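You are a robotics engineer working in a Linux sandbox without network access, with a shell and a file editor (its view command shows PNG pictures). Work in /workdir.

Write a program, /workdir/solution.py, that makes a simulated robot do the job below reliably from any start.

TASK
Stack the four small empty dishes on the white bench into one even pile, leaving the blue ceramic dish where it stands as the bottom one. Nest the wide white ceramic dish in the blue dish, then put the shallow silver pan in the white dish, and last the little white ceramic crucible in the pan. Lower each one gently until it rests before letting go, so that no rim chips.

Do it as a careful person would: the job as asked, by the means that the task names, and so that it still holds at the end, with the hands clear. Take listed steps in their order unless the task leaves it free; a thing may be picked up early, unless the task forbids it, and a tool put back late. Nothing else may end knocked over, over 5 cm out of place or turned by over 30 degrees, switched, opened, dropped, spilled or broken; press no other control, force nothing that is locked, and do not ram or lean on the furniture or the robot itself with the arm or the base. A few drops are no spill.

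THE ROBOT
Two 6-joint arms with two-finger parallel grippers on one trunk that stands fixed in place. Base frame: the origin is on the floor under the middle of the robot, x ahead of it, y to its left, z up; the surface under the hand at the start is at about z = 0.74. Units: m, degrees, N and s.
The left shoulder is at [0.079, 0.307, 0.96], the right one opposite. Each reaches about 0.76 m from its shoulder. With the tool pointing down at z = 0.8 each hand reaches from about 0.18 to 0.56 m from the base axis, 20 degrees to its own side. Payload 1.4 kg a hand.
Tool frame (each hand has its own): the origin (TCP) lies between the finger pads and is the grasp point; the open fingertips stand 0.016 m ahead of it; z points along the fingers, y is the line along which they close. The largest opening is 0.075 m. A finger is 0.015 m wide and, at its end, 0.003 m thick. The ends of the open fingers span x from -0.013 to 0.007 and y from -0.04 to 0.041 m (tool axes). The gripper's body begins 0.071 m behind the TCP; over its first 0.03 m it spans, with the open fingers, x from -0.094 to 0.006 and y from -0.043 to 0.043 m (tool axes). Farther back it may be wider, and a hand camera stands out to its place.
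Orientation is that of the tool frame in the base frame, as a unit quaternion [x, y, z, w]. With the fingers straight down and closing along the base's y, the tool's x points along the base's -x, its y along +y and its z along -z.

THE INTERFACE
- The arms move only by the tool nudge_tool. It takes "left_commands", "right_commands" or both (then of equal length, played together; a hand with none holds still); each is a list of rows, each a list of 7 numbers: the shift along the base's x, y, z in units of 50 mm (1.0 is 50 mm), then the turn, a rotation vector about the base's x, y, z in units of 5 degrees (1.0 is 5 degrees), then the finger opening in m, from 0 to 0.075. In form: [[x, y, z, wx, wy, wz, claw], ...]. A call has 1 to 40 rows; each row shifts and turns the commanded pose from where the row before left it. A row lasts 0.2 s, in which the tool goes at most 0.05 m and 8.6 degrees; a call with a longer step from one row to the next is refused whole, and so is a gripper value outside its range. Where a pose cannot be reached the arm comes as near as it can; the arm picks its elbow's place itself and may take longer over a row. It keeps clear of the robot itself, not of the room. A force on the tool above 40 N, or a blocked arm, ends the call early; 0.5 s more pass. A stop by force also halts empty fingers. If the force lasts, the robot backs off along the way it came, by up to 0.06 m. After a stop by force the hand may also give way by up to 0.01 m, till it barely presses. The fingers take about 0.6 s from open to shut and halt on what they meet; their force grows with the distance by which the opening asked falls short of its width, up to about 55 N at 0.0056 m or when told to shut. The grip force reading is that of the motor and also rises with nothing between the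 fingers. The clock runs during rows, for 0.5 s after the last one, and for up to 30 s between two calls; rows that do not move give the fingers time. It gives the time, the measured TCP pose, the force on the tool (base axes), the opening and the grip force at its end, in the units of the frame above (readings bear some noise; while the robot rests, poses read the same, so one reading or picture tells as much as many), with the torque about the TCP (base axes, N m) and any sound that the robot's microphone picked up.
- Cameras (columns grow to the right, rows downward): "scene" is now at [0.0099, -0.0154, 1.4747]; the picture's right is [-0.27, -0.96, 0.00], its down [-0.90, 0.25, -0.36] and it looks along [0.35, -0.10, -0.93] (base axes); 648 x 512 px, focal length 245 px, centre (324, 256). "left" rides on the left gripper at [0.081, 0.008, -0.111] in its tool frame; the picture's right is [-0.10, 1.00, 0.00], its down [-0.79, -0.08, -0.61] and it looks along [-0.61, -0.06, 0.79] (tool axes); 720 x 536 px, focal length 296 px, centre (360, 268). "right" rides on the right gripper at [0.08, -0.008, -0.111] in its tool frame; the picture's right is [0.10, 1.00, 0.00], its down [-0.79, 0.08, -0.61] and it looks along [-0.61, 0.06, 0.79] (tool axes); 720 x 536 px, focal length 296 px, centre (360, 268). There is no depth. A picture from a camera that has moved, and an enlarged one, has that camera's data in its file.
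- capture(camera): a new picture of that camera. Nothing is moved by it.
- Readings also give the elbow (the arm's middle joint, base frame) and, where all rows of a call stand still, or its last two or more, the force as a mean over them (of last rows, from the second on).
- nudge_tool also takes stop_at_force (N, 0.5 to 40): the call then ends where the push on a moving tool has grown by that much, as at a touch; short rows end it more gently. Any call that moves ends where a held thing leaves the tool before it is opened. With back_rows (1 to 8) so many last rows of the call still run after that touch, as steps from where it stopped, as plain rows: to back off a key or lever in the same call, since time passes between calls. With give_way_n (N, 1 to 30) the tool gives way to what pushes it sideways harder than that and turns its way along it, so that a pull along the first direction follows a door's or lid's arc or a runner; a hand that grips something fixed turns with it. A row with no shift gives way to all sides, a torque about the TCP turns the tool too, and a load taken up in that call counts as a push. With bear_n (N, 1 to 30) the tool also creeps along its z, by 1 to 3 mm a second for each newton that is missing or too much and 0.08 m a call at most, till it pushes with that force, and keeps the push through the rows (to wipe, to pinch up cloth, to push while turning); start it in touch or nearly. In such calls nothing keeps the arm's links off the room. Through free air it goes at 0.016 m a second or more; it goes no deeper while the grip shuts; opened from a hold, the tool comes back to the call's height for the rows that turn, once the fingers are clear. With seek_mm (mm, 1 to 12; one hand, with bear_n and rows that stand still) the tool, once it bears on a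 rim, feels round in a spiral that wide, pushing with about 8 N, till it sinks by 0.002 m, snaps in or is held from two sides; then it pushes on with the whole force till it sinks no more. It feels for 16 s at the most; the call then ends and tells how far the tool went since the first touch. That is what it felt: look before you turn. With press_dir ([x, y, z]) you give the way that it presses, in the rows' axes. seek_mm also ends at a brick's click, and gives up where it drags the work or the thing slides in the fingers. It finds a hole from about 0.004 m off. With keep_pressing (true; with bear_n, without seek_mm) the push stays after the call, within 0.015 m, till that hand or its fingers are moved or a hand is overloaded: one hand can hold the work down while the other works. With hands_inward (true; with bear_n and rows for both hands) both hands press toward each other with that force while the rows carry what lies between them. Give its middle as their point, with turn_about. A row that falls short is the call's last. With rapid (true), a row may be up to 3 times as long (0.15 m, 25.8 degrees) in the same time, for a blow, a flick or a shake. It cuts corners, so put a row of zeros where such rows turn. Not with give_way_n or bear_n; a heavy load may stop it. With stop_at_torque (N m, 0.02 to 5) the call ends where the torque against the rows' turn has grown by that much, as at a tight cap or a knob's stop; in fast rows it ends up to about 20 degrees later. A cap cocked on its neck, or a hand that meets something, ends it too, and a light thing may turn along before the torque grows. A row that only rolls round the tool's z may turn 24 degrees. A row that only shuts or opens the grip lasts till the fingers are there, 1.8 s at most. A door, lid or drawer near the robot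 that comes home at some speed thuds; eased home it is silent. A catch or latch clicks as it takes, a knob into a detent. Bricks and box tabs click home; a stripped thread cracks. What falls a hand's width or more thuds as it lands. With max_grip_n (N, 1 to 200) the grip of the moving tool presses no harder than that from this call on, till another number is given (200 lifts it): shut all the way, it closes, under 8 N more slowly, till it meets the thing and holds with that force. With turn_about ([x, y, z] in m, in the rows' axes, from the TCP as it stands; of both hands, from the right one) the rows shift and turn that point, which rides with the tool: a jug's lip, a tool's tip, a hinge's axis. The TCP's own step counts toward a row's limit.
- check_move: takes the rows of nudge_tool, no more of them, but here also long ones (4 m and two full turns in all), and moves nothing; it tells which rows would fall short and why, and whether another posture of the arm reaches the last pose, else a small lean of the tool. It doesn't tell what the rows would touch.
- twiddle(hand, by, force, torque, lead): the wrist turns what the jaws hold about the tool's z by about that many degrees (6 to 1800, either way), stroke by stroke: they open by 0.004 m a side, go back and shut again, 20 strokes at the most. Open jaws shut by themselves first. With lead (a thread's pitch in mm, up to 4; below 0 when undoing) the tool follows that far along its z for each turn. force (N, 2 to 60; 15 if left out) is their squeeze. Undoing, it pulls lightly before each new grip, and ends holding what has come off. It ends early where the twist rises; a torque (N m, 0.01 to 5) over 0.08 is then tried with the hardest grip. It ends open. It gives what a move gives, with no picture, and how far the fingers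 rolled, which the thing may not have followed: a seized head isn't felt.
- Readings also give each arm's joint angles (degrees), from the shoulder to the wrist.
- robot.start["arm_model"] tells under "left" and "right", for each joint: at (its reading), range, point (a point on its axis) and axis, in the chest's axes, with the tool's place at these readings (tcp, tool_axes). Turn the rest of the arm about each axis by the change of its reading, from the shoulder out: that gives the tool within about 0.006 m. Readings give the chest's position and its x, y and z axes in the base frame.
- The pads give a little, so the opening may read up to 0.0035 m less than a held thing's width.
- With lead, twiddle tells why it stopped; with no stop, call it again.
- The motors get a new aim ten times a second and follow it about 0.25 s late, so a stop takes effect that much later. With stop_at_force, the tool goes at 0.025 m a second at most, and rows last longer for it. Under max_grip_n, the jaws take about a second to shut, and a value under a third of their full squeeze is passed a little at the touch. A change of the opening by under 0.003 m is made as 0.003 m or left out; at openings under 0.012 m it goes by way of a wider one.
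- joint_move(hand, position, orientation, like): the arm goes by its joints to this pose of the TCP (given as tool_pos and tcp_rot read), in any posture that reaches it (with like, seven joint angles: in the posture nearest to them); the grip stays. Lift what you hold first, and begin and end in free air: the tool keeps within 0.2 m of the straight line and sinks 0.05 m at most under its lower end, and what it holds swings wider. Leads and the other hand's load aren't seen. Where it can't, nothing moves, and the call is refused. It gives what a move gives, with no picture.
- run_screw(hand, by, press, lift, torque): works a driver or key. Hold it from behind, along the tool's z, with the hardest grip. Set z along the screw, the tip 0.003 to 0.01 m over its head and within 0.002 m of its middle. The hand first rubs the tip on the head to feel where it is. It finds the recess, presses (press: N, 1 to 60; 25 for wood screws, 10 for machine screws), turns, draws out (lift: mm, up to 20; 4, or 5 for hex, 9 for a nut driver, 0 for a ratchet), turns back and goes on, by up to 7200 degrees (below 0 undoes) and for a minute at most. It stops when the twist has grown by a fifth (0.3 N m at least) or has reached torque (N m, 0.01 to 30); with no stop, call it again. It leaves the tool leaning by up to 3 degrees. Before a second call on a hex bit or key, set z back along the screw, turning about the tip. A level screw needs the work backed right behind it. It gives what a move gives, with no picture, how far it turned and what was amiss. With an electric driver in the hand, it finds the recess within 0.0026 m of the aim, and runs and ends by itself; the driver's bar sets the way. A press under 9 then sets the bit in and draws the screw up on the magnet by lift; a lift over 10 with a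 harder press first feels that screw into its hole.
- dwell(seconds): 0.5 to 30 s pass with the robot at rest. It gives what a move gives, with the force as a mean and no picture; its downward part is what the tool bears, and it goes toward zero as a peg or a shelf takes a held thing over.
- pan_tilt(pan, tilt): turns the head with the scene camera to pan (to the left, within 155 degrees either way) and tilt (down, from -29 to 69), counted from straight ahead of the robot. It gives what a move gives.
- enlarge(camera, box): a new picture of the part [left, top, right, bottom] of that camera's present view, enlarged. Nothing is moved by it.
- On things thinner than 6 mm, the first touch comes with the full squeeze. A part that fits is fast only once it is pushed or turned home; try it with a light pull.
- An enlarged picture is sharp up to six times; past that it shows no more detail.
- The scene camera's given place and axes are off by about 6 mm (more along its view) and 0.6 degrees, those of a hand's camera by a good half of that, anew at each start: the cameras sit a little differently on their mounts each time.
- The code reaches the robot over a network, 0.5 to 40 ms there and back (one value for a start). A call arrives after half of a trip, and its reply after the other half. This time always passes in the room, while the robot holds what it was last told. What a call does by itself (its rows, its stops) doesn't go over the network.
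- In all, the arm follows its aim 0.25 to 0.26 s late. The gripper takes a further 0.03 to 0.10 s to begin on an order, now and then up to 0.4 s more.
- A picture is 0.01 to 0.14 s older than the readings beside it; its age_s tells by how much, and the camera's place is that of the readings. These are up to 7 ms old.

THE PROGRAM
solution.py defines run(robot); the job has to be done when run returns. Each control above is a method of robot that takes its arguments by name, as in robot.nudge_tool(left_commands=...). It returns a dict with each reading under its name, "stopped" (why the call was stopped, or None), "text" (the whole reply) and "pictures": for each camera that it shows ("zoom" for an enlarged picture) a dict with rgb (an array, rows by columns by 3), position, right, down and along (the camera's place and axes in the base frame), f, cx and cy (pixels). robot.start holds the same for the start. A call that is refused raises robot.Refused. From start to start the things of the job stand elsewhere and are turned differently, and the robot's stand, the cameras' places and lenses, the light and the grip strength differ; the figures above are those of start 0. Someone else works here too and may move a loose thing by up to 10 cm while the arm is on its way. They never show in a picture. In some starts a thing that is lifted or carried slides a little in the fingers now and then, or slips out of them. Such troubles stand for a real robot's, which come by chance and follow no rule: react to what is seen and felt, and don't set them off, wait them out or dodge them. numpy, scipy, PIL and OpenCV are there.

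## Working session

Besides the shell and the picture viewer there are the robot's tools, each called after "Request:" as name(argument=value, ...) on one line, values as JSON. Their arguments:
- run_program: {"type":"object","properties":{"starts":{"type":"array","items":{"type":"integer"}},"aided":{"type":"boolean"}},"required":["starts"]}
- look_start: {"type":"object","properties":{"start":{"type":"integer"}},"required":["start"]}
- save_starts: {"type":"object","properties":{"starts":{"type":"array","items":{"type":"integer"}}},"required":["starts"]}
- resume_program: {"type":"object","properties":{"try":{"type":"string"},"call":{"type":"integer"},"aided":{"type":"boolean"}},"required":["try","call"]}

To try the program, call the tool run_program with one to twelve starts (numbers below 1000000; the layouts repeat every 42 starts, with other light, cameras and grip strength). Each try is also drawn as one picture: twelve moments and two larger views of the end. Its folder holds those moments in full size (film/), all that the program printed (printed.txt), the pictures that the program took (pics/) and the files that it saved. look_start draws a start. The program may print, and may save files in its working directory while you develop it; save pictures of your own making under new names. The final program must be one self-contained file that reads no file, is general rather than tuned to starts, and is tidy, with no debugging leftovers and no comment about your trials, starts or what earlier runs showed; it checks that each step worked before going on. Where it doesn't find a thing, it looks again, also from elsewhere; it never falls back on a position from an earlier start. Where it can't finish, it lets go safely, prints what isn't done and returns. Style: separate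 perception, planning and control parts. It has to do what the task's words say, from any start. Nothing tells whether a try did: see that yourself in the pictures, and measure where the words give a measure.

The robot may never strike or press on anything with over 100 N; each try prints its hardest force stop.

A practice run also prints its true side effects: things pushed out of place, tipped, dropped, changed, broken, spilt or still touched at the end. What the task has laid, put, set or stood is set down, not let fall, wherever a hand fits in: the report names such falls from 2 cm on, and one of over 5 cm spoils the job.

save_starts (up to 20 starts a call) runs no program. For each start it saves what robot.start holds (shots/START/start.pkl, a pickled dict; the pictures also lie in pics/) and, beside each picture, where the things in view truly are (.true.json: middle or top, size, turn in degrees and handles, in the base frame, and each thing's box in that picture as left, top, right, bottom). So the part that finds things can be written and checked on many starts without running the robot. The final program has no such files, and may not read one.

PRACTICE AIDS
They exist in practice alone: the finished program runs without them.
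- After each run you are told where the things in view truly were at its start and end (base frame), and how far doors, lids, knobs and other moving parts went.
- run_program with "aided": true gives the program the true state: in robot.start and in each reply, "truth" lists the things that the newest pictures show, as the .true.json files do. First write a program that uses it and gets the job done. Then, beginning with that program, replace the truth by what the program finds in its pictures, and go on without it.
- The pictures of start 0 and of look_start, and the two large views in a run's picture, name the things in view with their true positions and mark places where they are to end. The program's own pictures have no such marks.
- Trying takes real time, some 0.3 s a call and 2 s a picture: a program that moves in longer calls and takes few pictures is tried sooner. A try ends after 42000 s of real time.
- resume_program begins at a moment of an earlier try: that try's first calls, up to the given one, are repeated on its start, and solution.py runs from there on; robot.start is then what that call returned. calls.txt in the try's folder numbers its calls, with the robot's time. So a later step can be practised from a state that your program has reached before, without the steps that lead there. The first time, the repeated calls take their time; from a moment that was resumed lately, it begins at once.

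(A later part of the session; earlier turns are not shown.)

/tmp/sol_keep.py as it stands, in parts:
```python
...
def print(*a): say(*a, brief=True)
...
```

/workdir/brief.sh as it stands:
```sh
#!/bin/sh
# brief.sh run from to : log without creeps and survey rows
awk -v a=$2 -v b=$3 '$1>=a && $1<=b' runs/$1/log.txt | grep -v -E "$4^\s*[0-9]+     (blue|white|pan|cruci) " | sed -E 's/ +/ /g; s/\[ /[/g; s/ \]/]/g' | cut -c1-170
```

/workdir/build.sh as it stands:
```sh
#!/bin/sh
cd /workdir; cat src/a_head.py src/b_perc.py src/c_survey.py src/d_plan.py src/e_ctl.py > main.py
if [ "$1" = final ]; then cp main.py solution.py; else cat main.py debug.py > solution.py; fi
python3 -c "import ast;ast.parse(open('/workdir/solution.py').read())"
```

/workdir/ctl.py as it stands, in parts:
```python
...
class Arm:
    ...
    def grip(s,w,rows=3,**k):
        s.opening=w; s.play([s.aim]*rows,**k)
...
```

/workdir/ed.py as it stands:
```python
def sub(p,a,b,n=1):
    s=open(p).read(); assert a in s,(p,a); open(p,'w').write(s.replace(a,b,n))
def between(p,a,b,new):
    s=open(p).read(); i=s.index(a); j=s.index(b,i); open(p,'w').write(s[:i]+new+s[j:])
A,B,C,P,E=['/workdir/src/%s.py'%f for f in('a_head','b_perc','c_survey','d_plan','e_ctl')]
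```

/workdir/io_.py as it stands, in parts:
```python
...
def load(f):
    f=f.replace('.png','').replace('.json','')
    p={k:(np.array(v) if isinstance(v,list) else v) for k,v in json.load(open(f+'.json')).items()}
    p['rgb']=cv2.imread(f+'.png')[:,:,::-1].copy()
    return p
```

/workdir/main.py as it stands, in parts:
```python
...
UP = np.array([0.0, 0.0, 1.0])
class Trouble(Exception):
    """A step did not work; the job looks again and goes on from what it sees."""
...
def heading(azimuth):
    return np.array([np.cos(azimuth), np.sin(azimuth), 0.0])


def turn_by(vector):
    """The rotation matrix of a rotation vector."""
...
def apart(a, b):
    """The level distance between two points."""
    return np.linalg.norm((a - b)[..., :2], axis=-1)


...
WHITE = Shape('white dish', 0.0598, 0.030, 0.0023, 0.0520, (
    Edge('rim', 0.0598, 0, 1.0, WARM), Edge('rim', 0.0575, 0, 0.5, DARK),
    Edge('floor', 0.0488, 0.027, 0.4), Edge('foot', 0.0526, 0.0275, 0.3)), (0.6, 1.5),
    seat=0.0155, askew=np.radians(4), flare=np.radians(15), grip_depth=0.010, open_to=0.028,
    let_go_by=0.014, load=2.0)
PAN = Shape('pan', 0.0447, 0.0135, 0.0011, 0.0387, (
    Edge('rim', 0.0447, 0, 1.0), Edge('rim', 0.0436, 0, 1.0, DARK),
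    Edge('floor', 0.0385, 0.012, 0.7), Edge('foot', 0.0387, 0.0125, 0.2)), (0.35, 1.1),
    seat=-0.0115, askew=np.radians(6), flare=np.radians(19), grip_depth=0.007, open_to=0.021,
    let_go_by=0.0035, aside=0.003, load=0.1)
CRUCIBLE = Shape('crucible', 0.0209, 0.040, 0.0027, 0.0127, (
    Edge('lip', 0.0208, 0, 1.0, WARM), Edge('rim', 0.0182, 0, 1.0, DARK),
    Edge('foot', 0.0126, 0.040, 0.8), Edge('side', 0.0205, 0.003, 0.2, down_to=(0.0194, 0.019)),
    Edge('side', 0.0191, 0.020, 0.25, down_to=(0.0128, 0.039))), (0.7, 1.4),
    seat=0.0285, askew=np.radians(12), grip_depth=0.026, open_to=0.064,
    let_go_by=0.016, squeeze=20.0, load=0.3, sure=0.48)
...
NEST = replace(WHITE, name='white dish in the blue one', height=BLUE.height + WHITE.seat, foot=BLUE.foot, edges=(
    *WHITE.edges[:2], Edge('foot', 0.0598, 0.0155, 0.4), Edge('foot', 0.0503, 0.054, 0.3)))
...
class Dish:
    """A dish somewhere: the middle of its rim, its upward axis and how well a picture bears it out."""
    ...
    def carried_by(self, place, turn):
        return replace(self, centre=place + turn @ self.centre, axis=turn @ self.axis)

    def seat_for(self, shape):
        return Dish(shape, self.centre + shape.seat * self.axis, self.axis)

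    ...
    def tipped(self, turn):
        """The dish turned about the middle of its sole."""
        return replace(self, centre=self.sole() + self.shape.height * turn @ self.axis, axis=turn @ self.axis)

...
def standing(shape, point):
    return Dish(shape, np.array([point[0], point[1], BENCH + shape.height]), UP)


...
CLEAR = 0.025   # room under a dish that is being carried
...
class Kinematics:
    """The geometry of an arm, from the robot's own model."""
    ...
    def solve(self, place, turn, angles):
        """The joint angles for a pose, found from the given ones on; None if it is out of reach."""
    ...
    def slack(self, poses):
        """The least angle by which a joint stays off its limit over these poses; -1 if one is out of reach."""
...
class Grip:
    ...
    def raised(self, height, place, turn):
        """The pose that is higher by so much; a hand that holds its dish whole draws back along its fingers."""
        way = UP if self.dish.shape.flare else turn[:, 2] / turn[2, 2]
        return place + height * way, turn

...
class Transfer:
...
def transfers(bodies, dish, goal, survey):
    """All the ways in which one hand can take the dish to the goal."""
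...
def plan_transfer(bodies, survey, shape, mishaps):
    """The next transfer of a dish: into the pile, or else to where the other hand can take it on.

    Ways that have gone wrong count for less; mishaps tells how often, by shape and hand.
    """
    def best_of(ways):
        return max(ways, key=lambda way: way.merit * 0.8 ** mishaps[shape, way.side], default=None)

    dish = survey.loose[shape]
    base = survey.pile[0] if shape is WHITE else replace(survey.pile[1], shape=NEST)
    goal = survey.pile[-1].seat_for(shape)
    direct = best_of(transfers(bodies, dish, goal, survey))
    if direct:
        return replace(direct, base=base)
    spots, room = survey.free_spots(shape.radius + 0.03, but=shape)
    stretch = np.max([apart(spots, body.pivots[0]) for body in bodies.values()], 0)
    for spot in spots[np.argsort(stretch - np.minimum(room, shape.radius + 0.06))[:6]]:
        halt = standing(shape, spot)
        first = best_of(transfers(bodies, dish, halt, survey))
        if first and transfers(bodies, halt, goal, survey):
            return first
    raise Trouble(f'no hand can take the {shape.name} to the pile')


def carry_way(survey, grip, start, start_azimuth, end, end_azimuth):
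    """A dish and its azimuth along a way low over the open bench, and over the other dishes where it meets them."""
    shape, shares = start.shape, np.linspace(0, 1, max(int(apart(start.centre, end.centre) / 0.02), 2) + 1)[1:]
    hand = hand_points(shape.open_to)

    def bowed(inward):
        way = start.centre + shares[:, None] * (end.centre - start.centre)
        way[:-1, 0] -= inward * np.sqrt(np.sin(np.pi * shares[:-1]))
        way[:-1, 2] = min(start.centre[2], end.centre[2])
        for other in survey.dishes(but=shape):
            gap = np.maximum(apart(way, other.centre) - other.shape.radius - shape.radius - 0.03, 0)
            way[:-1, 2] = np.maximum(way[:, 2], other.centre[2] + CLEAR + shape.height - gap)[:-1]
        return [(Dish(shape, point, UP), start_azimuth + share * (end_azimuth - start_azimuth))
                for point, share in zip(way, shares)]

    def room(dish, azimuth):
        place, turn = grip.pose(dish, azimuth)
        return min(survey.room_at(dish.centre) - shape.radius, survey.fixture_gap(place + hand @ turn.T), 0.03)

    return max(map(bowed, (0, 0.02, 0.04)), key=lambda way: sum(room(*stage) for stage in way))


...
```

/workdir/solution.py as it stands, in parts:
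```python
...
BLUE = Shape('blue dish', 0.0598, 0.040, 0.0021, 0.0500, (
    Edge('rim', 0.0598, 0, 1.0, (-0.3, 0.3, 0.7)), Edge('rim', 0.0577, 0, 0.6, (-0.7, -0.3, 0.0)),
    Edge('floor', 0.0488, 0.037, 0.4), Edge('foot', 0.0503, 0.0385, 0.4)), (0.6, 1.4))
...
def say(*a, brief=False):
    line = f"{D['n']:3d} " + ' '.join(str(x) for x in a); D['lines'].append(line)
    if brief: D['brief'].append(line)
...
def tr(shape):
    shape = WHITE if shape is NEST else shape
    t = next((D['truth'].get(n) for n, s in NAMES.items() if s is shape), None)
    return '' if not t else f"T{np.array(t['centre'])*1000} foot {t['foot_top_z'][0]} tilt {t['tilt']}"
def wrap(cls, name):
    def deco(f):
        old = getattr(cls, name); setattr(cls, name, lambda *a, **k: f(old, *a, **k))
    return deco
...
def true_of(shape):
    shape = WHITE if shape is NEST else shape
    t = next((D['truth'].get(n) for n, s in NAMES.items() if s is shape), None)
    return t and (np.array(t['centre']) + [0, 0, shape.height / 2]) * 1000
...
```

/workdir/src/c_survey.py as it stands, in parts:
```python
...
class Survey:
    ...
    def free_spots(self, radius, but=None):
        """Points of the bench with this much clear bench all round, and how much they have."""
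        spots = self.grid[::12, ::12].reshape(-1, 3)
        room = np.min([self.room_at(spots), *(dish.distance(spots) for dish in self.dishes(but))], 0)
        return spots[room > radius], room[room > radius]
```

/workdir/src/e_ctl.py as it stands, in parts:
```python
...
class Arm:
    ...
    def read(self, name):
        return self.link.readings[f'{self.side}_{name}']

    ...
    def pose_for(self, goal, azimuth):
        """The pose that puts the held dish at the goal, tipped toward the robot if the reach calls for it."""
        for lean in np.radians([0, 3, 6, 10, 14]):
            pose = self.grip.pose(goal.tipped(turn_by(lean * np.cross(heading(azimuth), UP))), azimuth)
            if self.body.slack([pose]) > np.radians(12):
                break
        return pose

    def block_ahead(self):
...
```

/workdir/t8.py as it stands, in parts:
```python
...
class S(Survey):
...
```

```bash
cd /workdir && cat > t27.py <<'EOF'
import sys; sys.argv=['x','0','0']
exec(open('t8.py').read())
d=pickle.load(open('shots/3/start.pkl','rb')); B={h:Kinematics(d['arm_model'][h],np.array(d['chest position'])) for h in('left','right')}
T={'rinsing dish':[.581,-.039],'etching dish':[.581,-.039],'weighing pan':[.581,-.039],'crucible':[.452,.327]}
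s=S(T,np.array([.735,.395,.953]))
for sh in (WHITE,PAN): s.pile.append(s.pile[-1].seat_for(sh)); del s.loose[sh]
for p in transfers(B,s.loose[CRUCIBLE],s.pile[-1].seat_for(CRUCIBLE),s):
    print(p.side,round(p.merit,2),np.degrees([p.take_from,p.put_from]),np.degrees(np.arcsin(p.grip.dish.axis[:2])))
    b=B[p.side]; P,R=p.grip.pose(p.dish,p.take_from); up=p.grip.dish.carried_by(*p.grip.raised(CLEAR,P,R))
    end=Dish(CRUCIBLE,s.pile[1].centre+(0.04+CLEAR)*UP,UP); q=b.solve(P,R,b.rest)
    for w in carry_way(s,p.grip,up,p.take_from,end,p.put_from):
        pose=p.grip.pose(*w); q2=b.solve(*pose,b.rest); print(w[0].centre*1000,round(np.degrees(b.slack([pose]))),None if q2 is None else np.degrees(q2))
EOF
python3 t27.py; ./brief.sh 025_start45 256 307 'creep|follow|fit|' | head -20
```

```text
left 0.22 [-24. -36.] [-38.   0.]
[441. 316. 805.] 43 [ -8.  21. 132.  -6.  70. -27.]
[449. 298. 805.] 44 [ -5.  22. 131.  -7.  72. -25.]
[456. 279. 805.] 46 [ -2.  23. 129.  -7.  73. -22.]
[464. 260. 805.] 47 [  1.  24. 128.  -7.  75. -20.]
[471. 241. 805.] 50 [  4.  25. 125.  -7.  76. -18.]
[478. 223. 805.] 52 [  7.  27. 123.  -6.  78. -16.]
[486. 204. 805.] 55 [ 10.  29. 120.  -6.  79. -15.]
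[493. 185. 805.] 58 [ 12.  30. 117.  -5.  80. -13.]
[500. 167. 805.] 61 [ 15.  32. 114.  -4.  81. -12.]
[508. 148. 805.] 64 [ 17.  34. 111.  -2.  82. -10.]
[515. 129. 805.] 68 [ 19.  36. 107.  -1.  83.  -9.]
[522. 111. 811.] 72 [ 21.  38. 103.   2.  84.  -8.]
[530.  92. 831.] 78 [23. 38. 97.  7. 84. -7.]
[537.  73. 851.] 75 [24. 39. 91. 13. 85. -6.]
[544.  54. 860.] 71 [26. 41. 85. 17. 86. -6.]
[552.  36. 860.] 69 [27. 44. 79. 19. 86. -5.]
[559.  17. 860.] 66 [29. 48. 73. 22. 87. -4.]
[566.  -2. 860.] 63 [30. 52. 65. 25. 87. -4.]
[574. -20. 860.] 55 [31. 56. 57. 29. 88. -3.]
[581. -39. 860.] 44 [33. 62. 46. 34. 88. -3.]
256 SURVEY pile 3
256 PLAN crucible left 0.25 [-38. 0.] [-24. -36.] 
257 travel lead [0.1 2.1 -1.7 -0. -1. -0.1] q [-15 7 135 6 68 -32] off [0.4 1. -1.8 0.8 -0.4 0.1]
260 Looking again: the crucible is not where it was.
261 travel lead [0.7 1.2 -1.2 0.3 -0.2 0.8] q [-40 -9 108 80 90 -40] off [0.4 1. -1.9 0.9 -0.4 0.1]
266 SURVEY pile 3
266 PLAN crucible left 0.24 [-38. 0.] [0. -36.] 
267 travel lead [0.1 1.7 -1.8 -0.3 -0.4 0.] q [9 16 126 1 96 7] off [0.4 1. -1.9 0.9 -0.4 0.1]
273 fingers (0.0, 7) 0.0374 16.5
276 travel lead [0. 0. 0. 0. 0. 0.] q [32 63 42 38 88 -2] off [0. 0. 0. 0. 0. 0.]
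277 held [-5.7 0.1 -8.9] [-36.4 1.8] level [0.1 0.1 0.] rel [-4.6 7.2 71.6] true [-6. 7. 71.]
280 held [-5.7 0.1 -8.9] [-36.4 1.8] level [0. 0.3 0.] rel [-2. -0.9 56.3] true [-3. 0. 56.]
284 held [-5.7 0.1 -8.9] [-36.4 1.8] level [0. 0.2 0.] rel [-2. 0.9 46.3] true [-3. 1. 45.]
288 held [-5.7 0.1 -8.9] [-36.4 1.8] level [0.1 0.3 0.] rel [-0.2 1.5 48.9] true [-1. 2. 48.]
291 held [-5.7 0.1 -8.9] [-36.4 1.8] level [0.2 0.3 0.] rel [0.1 1.6 28.5] true [0. 2. 28.]
297 held [-5.7 0.1 -8.9] [-36.4 1.8] level [0.2 0.3 0.] rel [1. 0.1 18.5] true [1. 0. 18.]
297 RELEASE crucible T[585. -39. 794.] foot 0.773 tilt 1
299 fingers (0.0534, 5) 0.0532 0.0
302 travel lead [-0.4 0.4 -2. 1. 0.1 0.2] q [-39 -8 109 79 90 -39] off [-0.1 -0.6 -0.2 -0.1 0.2 0.1]
307 SURVEY pile 4
```

```bash
cd /workdir && grep -l "held thing left" runs/*/log.txt | while read f; do echo $f; grep -E "STOP|PLAN" $f | cut -c1-110 | grep -B1 STOP | grep -v '^--'; done 2>/dev/null | tail -60; ./brief.sh 025_start53 58 72 'creep|follow|'; grep -E "^ ?7[0-2]     " runs/025_start53/log.txt
```

```text
runs/011_start0/log.txt
  7 PLAN white dish right 0.99 [  0. -15.] [12.  0.] 
 28 STOP t: 34.7
runs/018_start3/log.txt
  7 PLAN white dish right 0.64 [  0. -15.] [48. 24.] 
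 26 STOP stopped in row 1 (right hand): the held thing left the tool; the commanded pose is now the measured o
runs/022_start2/log.txt
  7 PLAN white dish left 0.55 [ 0. 15.] [-12. -36.] 
 23 STOP stopped in row 5 (left hand): the held thing left the tool; the commanded pose is now the measured on
118 PLAN pan right 0.84 [ 0. 19.] [24. 36.] 
130 STOP stopped in row 6 (right hand): the held thing left the tool; the commanded pose is now the measured o
runs/025_start0/log.txt
 47 PLAN pan right 0.90 [ 0. 19.] [24. 24.] 
 59 STOP stopped in row 13 (right hand): the held thing left the tool; the commanded pose is now the measured 
runs/025_start45/log.txt
  7 PLAN white dish right 0.35 [  0. -15.] [48. 24.] 
 24 STOP stopped in row 6 (right hand): the held thing left the tool; the commanded pose is now the measured o
runs/025_start52/log.txt
  7 PLAN white dish right 1.00 [  0. -15.] [0. 0.] 
 23 STOP stopped in row 10 (right hand): the held thing left the tool; the commanded pose is now the measured 
runs/025_start53/log.txt
 48 PLAN pan right 0.87 [ 0. 19.] [12. 36.] 
 64 STOP stopped in row 10 (right hand): the held thing left the tool; the commanded pose is now the measured 
 59 fit pan 0.60 [555.7 -301. 756.6] moved [-0.1 -0.5 0.1] tilt [0. 0.1] T[558. -305. 748.] foot 0.74 tilt 0
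 61 fingers (0.0, 7) 0.0046 57.4
 63 fit pan 0.57 [554.5 -299.2 780.9] moved [0.3 1. 0.3] tilt [0.3 0.4] T[556. -303. 770.] foot 0.762 tilt 0
 64 STOP stopped in row 10 (right hand): the held thing left the tool; the commanded pose is now the measured one
 65 Looking again: the right arm stopped: stopped in row 10 (right hand): the held thing left the tool; the commanded pose is now the measured one.
 66 travel lead [-0.2 -0.3 -0.5 0.2 0.3 -0.2] q [-39 -7 108 80 90 -39] off [0.1 0.1 -0.1 -0.2 0. 0.1]
 71 fit white 0.59 [478.7 -125.2 796.3] moved [-0.5 0.1 0.8] tilt [0.2 -0.3] T[485. -122. 780.] foot 0.763 tilt 1
 71 fit pan 0.30 [462.5 -117.7 787.1] moved [-16.8 7.7 3.1] tilt [-0.5 -0.4] T[486. -235. 748.] foot 0.74 tilt 0
 71 SURVEY pile 2
 71 PLAN pan right 0.84 [0. 19.] [12. 36.] 
 72 travel lead [0.1 0.6 -0.4 -0.7 0.2 0.2] q [0 18 122 21 86 78] off [0.1 0.1 -0.1 -0.2 0. 0.1]
 71     blue  0.00 [ 479.2 -125.3  780. ] 0.0 T[ 486. -122.  760.] foot 0.74 tilt 0
 71     white 0.59 [ 479.2 -125.3  795.5] 0.0 T[ 485. -122.  780.] foot 0.763 tilt 1
 71     pan 0.62 [ 479.9 -239.2  753.5] 0.0 T[ 486. -235.  748.] foot 0.74 tilt 0
 71     cruci 0.65 [532.6 293.6 780. ] 0.0 T[535. 296. 760.] foot 0.74 tilt 0
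 72     travel lead [ 0.1  0.6 -0.4 -0.7  0.2  0.2] q [  0  18 122  21  86  78] off [ 0.1  0.1 -0.1 -0.2  0.   0.1]
```

```bash
cd /workdir && for r in 025_start52 025_start45 025_start0; do n=$(grep STOP runs/$r/log.txt | awk '{print $1}'); echo $r; awk -v a=$n '$1>=a+3 && $1<=a+9' runs/$r/log.txt | grep -v travel | cut -c1-150; done; python3 - <<'EOF'
import pickle
for r in('025_start52','025_start45','025_start0','025_start53'):
    L=pickle.load(open(f'/workdir/runs/{r}/log.pkl','rb'))
    for e in L:
        if e['kind']=='call' and 'held thing left' in e['text']:
            rows=e['args'].get('right_commands'); print(r,len(rows),e['text'][:400].replace('\n',' | '))
EOF
```

```text
025_start52
 30   fit white 0.51 [ 524.2 -246.4  775.8] moved [  2.4  -1.2 -19.7] tilt [ 0.7 -0.8] T[ 497. -115.  755.] foot 0.74 tilt 0
 30 SURVEY pile 1
 30     blue  0.62 [ 521.8 -245.2  780. ] 0.0 T[ 521. -249.  760.] foot 0.74 tilt 0
 30     white 0.53 [ 499.4 -112.4  770. ] 0.0 T[ 497. -115.  755.] foot 0.74 tilt 0
 30     pan 0.51 [ 450.8 -422.7  753.5] 0.0 T[ 451. -429.  748.] foot 0.74 tilt 0
 30     cruci 0.61 [470.6 103.6 780. ] 0.0 T[465. 102. 760.] foot 0.74 tilt 0
 30 PLAN white dish right 1.00 [  0. -15.] [0. 0.] 
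 32   fit white 0.58 [ 496.7 -119.6  764.9] moved [-2.7 -7.2 -5.1] tilt [2.4 0.5] T[ 497. -115.  755.] foot 0.74 tilt 0
025_start45
 32   fit white 0.56 [582.1 -39.8 781.2] moved [ -0.9   0.3 -14.3] tilt [ 1. -0.] T[501.  98. 755.] foot 0.74 tilt 0
 32 SURVEY pile 1
 32     blue  0.61 [583.  -40.1 780. ] 0.0 T[585. -40. 760.] foot 0.74 tilt 0
 32     white 0.55 [498.9  96.2 770. ] 0.0 T[501.  98. 755.] foot 0.74 tilt 0
 32     pan 0.56 [ 522.2 -184.3  753.5] 0.0 T[ 522. -184.  748.] foot 0.74 tilt 0
 32     cruci 0.64 [452.4 326.7 780. ] 0.0 T[456. 330. 760.] foot 0.74 tilt 0
 32 PLAN white dish right 0.50 [  0. -15.] [36. 24.] 
025_start0
 66   fit white 0.59 [ 482.1 -159.6  796.5] moved [-0.7  0.2  1. ] tilt [-1.1 -0.2] T[ 487. -155.  780.] foot 0.763 tilt 1
 66   fit pan 0.27 [ 469.2 -150.4  782.8] moved [-13.6   9.5  -1.2] tilt [-0.4 -0.2] T[ 404. -299.  748.] foot 0.74 tilt 0
 66 SURVEY pile 2
 66     blue  0.00 [ 482.8 -159.8  780. ] 0.0 T[ 487. -155.  760.] foot 0.74 tilt 0
 66     white 0.59 [ 482.8 -159.8  795.5] 0.0 T[ 487. -155.  780.] foot 0.763 tilt 1
 66     pan 0.60 [ 400.1 -303.3  753.5] 0.0 T[ 404. -299.  748.] foot 0.74 tilt 0
 66     cruci 0.65 [462.7 188.3 780. ] 0.0 T[465. 193. 760.] foot 0.74 tilt 0
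 66 PLAN pan right 0.88 [  0. -19.] [-36.   0.] 
 68   fit pan 0.61 [ 399.9 -303.7  752.2] moved [-0.2 -0.3 -1.3] tilt [2.3 1.3] T[ 404. -299.  748.] foot 0.74 tilt 0
025_start52 12 t: 40.2 | left_tool_pos: [0.2016, 0.4503, 1.0001] | left_tcp_rot: [0.001, 1.0, 0.004, -0.001] | left_ft_force: [-1.2, -0.2, -0.2] | left_ft_torque: [0.02, 0.0, 0.01] | left_width: 0.075 | left_grip_force: 0.0 | left_joint angles: [-38.7, -7.3, 0.0, 106.9, 80.2, 90.4, -38.8] | left_elbow: [0.049, 0.2909, 1.2221] | right_tool_pos: [0.464, -0.1717, 0.8415] | right_tcp_rot: [-0.7, 0.703, -0.095, 0.082] | right_ft_force: [-
025_start45 9 t: 46.4 | left_tool_pos: [0.1982, 0.4521, 1.0005] | left_tcp_rot: [-0.001, 1.0, 0.006, 0.0] | left_ft_force: [-0.9, -1.7, -0.7] | left_ft_torque: [0.07, 0.05, 0.03] | left_width: 0.0749 | left_grip_force: 0.1 | left_joint angles: [-39.5, -7.9, 0.0, 107.3, 80.2, 90.5, -39.4] | left_elbow: [0.0481, 0.29, 1.222] | right_tool_pos: [0.4986, 0.0224, 0.8425] | right_tcp_rot: [0.889, -0.446, 0.025, -0.105] | right_ft_force: [1
025_start0 22 t: 95.0 | left_tool_pos: [0.1991, 0.4513, 1.0008] | left_tcp_rot: [0.0, 1.0, 0.004, -0.002] | left_ft_force: [-0.2, -1.2, 0.2] | left_ft_torque: [0.01, 0.0, -0.01] | left_width: 0.075 | left_grip_force: 0.0 | left_joint angles: [-39.2, -7.5, 0.0, 106.9, 80.5, 90.5, -39.2] | left_elbow: [0.049, 0.2908, 1.2221] | right_tool_pos: [0.4054, -0.2904, 0.843] | right_tcp_rot: [0.545, 0.826, 0.134, 0.057] | right_ft_force: [-0.
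025_start53 11 t: 101.2 | left_tool_pos: [0.1991, 0.4517, 1.0012] | left_tcp_rot: [0.003, 1.0, 0.004, 0.001] | left_ft_force: [-0.1, 0.9, -0.2] | left_ft_torque: [-0.02, 0.03, 0.02] | left_width: 0.0172 | left_grip_force: 0.1 | left_joint angles: [-39.4, -7.6, 0.0, 106.9, 80.5, 90.2, -39.7] | left_elbow: [0.0478, 0.2902, 1.2219] | right_tool_pos: [0.4695, -0.2044, 0.8416] | right_tcp_rot: [0.496, 0.85, 0.151, 0.089] | right_ft_force:
```

```bash
cd /workdir && cat > /tmp/e.py <<'EOF'
from ed import *
sub(E,"""            pose = self.grip.pose(goal.tipped(turn_by(lean * np.cross(heading(azimuth), UP))), azimuth)
            if self.body.slack([pose]) > np.radians(12):
                break
        return pose
""","""            place, turn = self.grip.pose(goal.tipped(turn_by(lean * np.cross(heading(azimuth), UP))), azimuth)
            if self.body.slack([(place, self.level.T @ turn)]) > np.radians(12):
                break
        return place, turn
""")
between(P,"    def best_of(ways):","def carry_way",'''    def best_of(start, end):
        ways = [replace(way, merit=way.merit * 0.8 ** mishaps[shape, way.side])
                for way in transfers(bodies, start, end, survey)]
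        return max(ways, key=lambda way: way.merit, default=None)

    dish = survey.loose[shape]
    base = survey.pile[0] if shape is WHITE else replace(survey.pile[1], shape=NEST)
    goal = survey.pile[-1].seat_for(shape)
    direct = best_of(dish, goal)
    to_beat = 2 * direct.merit if direct else 0.0
    if to_beat < 0.6:
        spots, room = survey.free_spots(shape.radius + 0.03, but=shape)
        stretch = np.max([apart(spots, body.pivots[0]) for body in bodies.values()], 0)
        for spot in spots[np.argsort(stretch - np.minimum(room, shape.radius + 0.06))[:6]]:
            halt = standing(shape, spot)
            first = best_of(dish, halt)
            second = first and best_of(halt, goal)
            if second and first.merit * second.merit > to_beat:
                return first
    if not direct:
        raise Trouble(f'no hand can take the {shape.name} to the pile')
    return replace(direct, base=base)


''')
sub(P,"The next transfer of a dish: into the pile, or else to where the other hand can take it on.","The next transfer of a dish: into the pile, or to where the other hand can take it on much better.")
EOF
PYTHONPATH=/workdir python3 /tmp/e.py; ./build.sh; (OMP_NUM_THREADS=1 python3 t8.py 0 21 > /tmp/a.txt & OMP_NUM_THREADS=1 python3 t8.py 21 42 > /tmp/b.txt; wait); cat /tmp/a.txt /tmp/b.txt | cut -c1-170
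```

```text
 0 whi r 0.95 -15 +24  +0 g129 | pan r 0.90 +19 +24 +24 g83 | cru l 1.00 -18  +0  +0 g110 | via [380.  -8.] cru r 1.00 -18  +0  +0 g35 |  3s
 1 whi l 0.37 +15  +0 -36 g76 | pan r 0.98 -19  +0 +12 g95 | cru l 0.35 -38 +36 -36 g26 |  1s
 2 whi l 0.55 +15 -12 -36 g149 | pan r 0.99 -19 -12  +0 g178 | cru l 0.59 -38  +0 -12 g98 |  1s
 3 whi r 0.32 -15 +48 +24 g123 | pan r 0.80 -19  +0 +12 g120 | cru l 0.89 -28  +0 -12 g81 | via [476.  16.] cru r 0.60 -38  +0  +0 g79 |  3s
 4 whi r 1.00 -15  +0  +0 g85 | pan r 0.95 +19  +0 +24 g39 | cru r 0.59 -38 +12  +0 g34 |  1s
 5 whi l 0.61 +15 -12 -36 g110 | pan r 0.99 -19 -12  +0 g130 | cru l 0.56 -38 +24 -12 g130 |  1s
 6 whi r 0.99 -15 +12  +0 g129 | pan r 0.84 +19 +36 +24 g83 | cru l 1.00 -18  +0  +0 g36 | via [380.  -8.] cru r 1.00 -18  +0  +0 g35 |  3s
 7 whi r 0.78 -15 +24  +0 g112 | pan r 0.95 -19 -24  +0 g105 | cru l 0.90 -28  +0  +0 g78 | via [428.  -8.] cru r 0.90 -28  +0  +0 g38 |  3s
 8 whi r 0.97 -15 +12 -12 g110 | pan r 0.99 +19  +0 +12 g103 | cru r 0.81 -28 +24  +0 g55 |  1s
 9 whi l 0.36 +15 -12 -48 g138 | pan r 0.99 -19 -12  +0 g120 | cru l 0.40 -38 +24 -36 g131 |  1s
10 whi r 1.00 -15  +0  +0 g144 | pan r 0.99 +19  +0 +12 g118 | cru r 0.76 -28 +36  +0 g70 |  1s
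11 whi l 0.48 +15  +0 -48 g111 | pan r 0.87 +19 +12 +36 g81 | cru l 0.50 -38 +36 -24 g21 |  1s
12 whi r 0.96 -15 +12  +0 g129 | pan r 0.95 +19  +0 +12 g204 | cru l 0.99 -18  +0 -12 g115 | via [428.  -8.] cru r 1.00 -18  +0  +0 g136 |  3s
13 whi r 0.97 -15 +12 -12 g86 | pan r 0.99 +19  +0 +12 g79 | cru l 0.90 -28  +0  +0 g74 | via [428.  -8.] cru r 0.90 -28  +0  +0 g31 |  3s
14 whi l 0.87 +15  +0 -24 g107 | pan r 0.74 -19  +0 +24 g100 | cru l 0.60 -38  +0  +0 g30 |  1s
15 whi r 1.00 -15  +0  +0 g108 | pan r 0.99 +19  +0 +12 g82 | cru r 0.60 -38  +0  +0 g57 |  1s
16 whi r 0.99 -15  +0 -12 g91 | pan r 0.99 +19  +0 +12 g84 | cru r 0.90 -28  +0  +0 g36 |  1s
17 whi l 0.95 +15  +0 -24 g141 | pan r 0.82 -19 +12 +12 g81 | cru l 0.47 -38 +48  +0 g20 |  1s
18 whi l 0.64 -15 -24 -36 g111 | pan r 0.84 +19 +24 +36 g100 | cru l 0.60 -38  +0  +0 g108 |  1s
19 whi l 0.91 +15  +0 -12 g167 | pan r 0.86 -19  +0 +24 g88 | cru l 0.90 -28  +0  +0 g101 |  1s
20 whi r 0.97 -15 +12 -12 g76 | pan r 0.99 +19  +0 +12 g69 | cru r 0.85 -28 +24  +0 g21 |  1s
21 whi r 0.95 -15 +12  +0 g125 | pan r 0.98 -19 -12  +0 g117 | cru l 1.00 -18  +0  +0 g78 | via [380.  -8.] cru r 1.00 -18  +0  +0 g52 |  3s
22 whi r 0.79 -15 +24 -36 g107 | pan r 0.88 +19  +0 +36 g152 | cru l 1.00 -18  +0  +0 g89 | via [380.  -8.] cru r 1.00 -18  +0  +0 g135 |  3s
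23 whi r 0.61 +15 +24 +24 g85 | pan r 0.95 +19  +0 +24 g131 | cru r 0.90 -28  +0  +0 g103 |  1s
24 whi r 0.92 -15  +0 -12 g96 | pan r 0.99 +19  +0 +12 g89 | cru l 0.90 -28  +0  +0 g133 | via [476.  -8.] cru r 0.90 -28  +0  +0 g41 |  3s
25 whi l 0.83 +15 -12 -24 g134 | via [524.  -8.] whi r 0.77 -15 +12  +0 g110 | pan r 0.99 -19 -12  +0 g103 | cru l 0.90 -28  +0  +0 g92 | via [476.  -8.] cru r 0.86 -28  
26 whi l 0.89 +15  +0 -24 g52 | pan r 0.97 -19  +0 +12 g103 | cru l 0.82 -28 -24 -12 g66 |  1s
27 whi r 0.19 -15 +48 +24 g105 | pan r 0.73 -19  +0 +24 g104 | cru l 0.90 -28  +0  +0 g163 | via [476.  -8.] cru r 0.60 -38  +0  +0 g66 |  8s
28 whi r 0.95 -15 +24  +0 g141 | pan r 0.93 +19 +12 +24 g69 | cru l 0.99 -18  +0 -12 g112 | via [428.  -8.] cru r 0.99 -18  +0  +0 g66 |  3s
29 whi l 0.62 +15 +12 -24 g105 | pan l 0.69 +19 -24 -12 g101 | cru l 0.60 -38  +0  +0 g43 |  1s
30 whi r 0.99 -15  +0 -12 g120 | pan r 0.99 +19  +0 +12 g113 | cru r 0.90 -28  +0  +0 g65 |  1s
31 whi r 0.57 +15 +36 +12 g72 | pan r 0.95 +19 -12 +12 g154 | cru r 0.90 -28  +0  +0 g106 |  1s
32 whi r 1.00 -15  +0  +0 g116 | pan r 0.95 +19  +0 +24 g70 | cru r 0.56 -38 +24  +0 g65 |  1s
33 whi l 0.79 +15 +12 -12 g90 | pan r 0.61 -19  +0 +36 g72 | cru l 0.85 -28  +0 -24 g24 |  1s
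34 whi l 0.95 +15 +24  +0 g142 | pan r 0.35 -19  +0 +48 g157 | cru l 0.99 -18  +0 -12 g33 |  1s
35 whi l 0.80 +15  +0 -24 g150 | pan r 0.99 -19 -12  +0 g197 | cru l 0.60 -38  +0  +0 g27 |  1s
36 whi l 0.79 +15  +0 -24 g139 | pan r 0.93 -19 -12 +24 g114 | cru l 0.71 -28  +0 -24 g30 |  1s
37 whi r 0.82 -15 +24  +0 g104 | pan r 0.95 -19 -12  +0 g75 | cru l 0.99 -18  +0 -12 g38 | via [428.  -8.] cru r 0.90 -28  +0  +0 g42 |  3s
38 whi r 0.99 -15 +12  +0 g106 | pan r 0.99 -19 -12  +0 g99 | cru l 0.90 -28  +0  +0 g69 | via [428.  -8.] cru r 0.90 -28  +0  +0 g32 |  3s
39 whi r 0.99 -15 +12  +0 g222 | pan r 0.95 +19  +0 +24 g78 | cru l 0.84 -28 -12  +0 g57 | via [428.  -8.] cru r 1.00 -18  +0  +0 g129 |  3s
40 whi r 0.97 -15 +12 -12 g107 | pan r 0.99 +19  +0 +12 g79 | cru l 0.99 -18  +0 -12 g128 | via [428.  -8.] cru r 1.00 -18  +0  +0 g122 |  3s
41 whi r 0.99 -15 +12  +0 g144 | pan r 0.95 +19  +0 +24 g159 | cru l 0.97 -18 -12 -12 g99 | via [428.  -8.] cru r 1.00 -18  +0  +0 g111 |  3s
```

```bash
cd /workdir && cat > drop.py <<'EOF'


# ---- induced drop
import random, os
DROP = dict(shapes=[SHAPES], lo=LO, hi=HI, armed=False)
rnd = random.Random(os.urandom(8))
@wrap(Job, 'carry')
def _(old, self, arm, *a):
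    DROP['armed'] = arm.grip.dish.shape in DROP['shapes'] and arm
    try: old(self, arm, *a)
    finally: DROP['armed'] = False
@wrap(Link, 'call')
def _(old, self, name, **k):
    arm = DROP['armed']
    if not arm: return old(self, name, **k)
    shape = arm.grip.dish.shape; DROP['armed'] = False; DROP['shapes'].remove(shape)
    key = f'{arm.side}_commands'; rows = k[key]; n = int(len(rows) * rnd.uniform(DROP['lo'], DROP['hi']))
    rows = [list(r) for r in rows[:n + 2]]
    for r in rows[n:]: r[6] = 0.075 if shape is CRUCIBLE else 0.02
    old(self, name, **{key: rows}); old(self, name, **{key: [[0] * 6 + [rows[-1][6]]] * 3})
    r = old(self, name, **{key: [[0, 0, .3, 0, 0, 0, rows[-1][6]]] * 2 + [[0] * 7] * 4}); old(self, 'capture', camera='scene')
    say('DROP', shape.name, n, len(k[key]), tr(shape), 'blue', true_of(BLUE), brief=True)
    r['stopped'] = 'the held thing left'; return r
EOF
cat > mkdrop.sh <<'EOF'
#!/bin/sh
cd /workdir; ./build.sh; sed "s/\[SHAPES\]/[$1]/; s/lo=LO/lo=$2/; s/hi=HI/hi=$3/" drop.py >> solution.py
EOF
chmod +x mkdrop.sh; ./mkdrop.sh "WHITE, PAN, CRUCIBLE" 0.2 1.0; tail -22 solution.py | head -5
```

```text
# ---- induced drop
import random, os
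DROP = dict(shapes=[WHITE, PAN, CRUCIBLE], lo=0.2, hi=1.0, armed=False)
rnd = random.Random(os.urandom(8))
```

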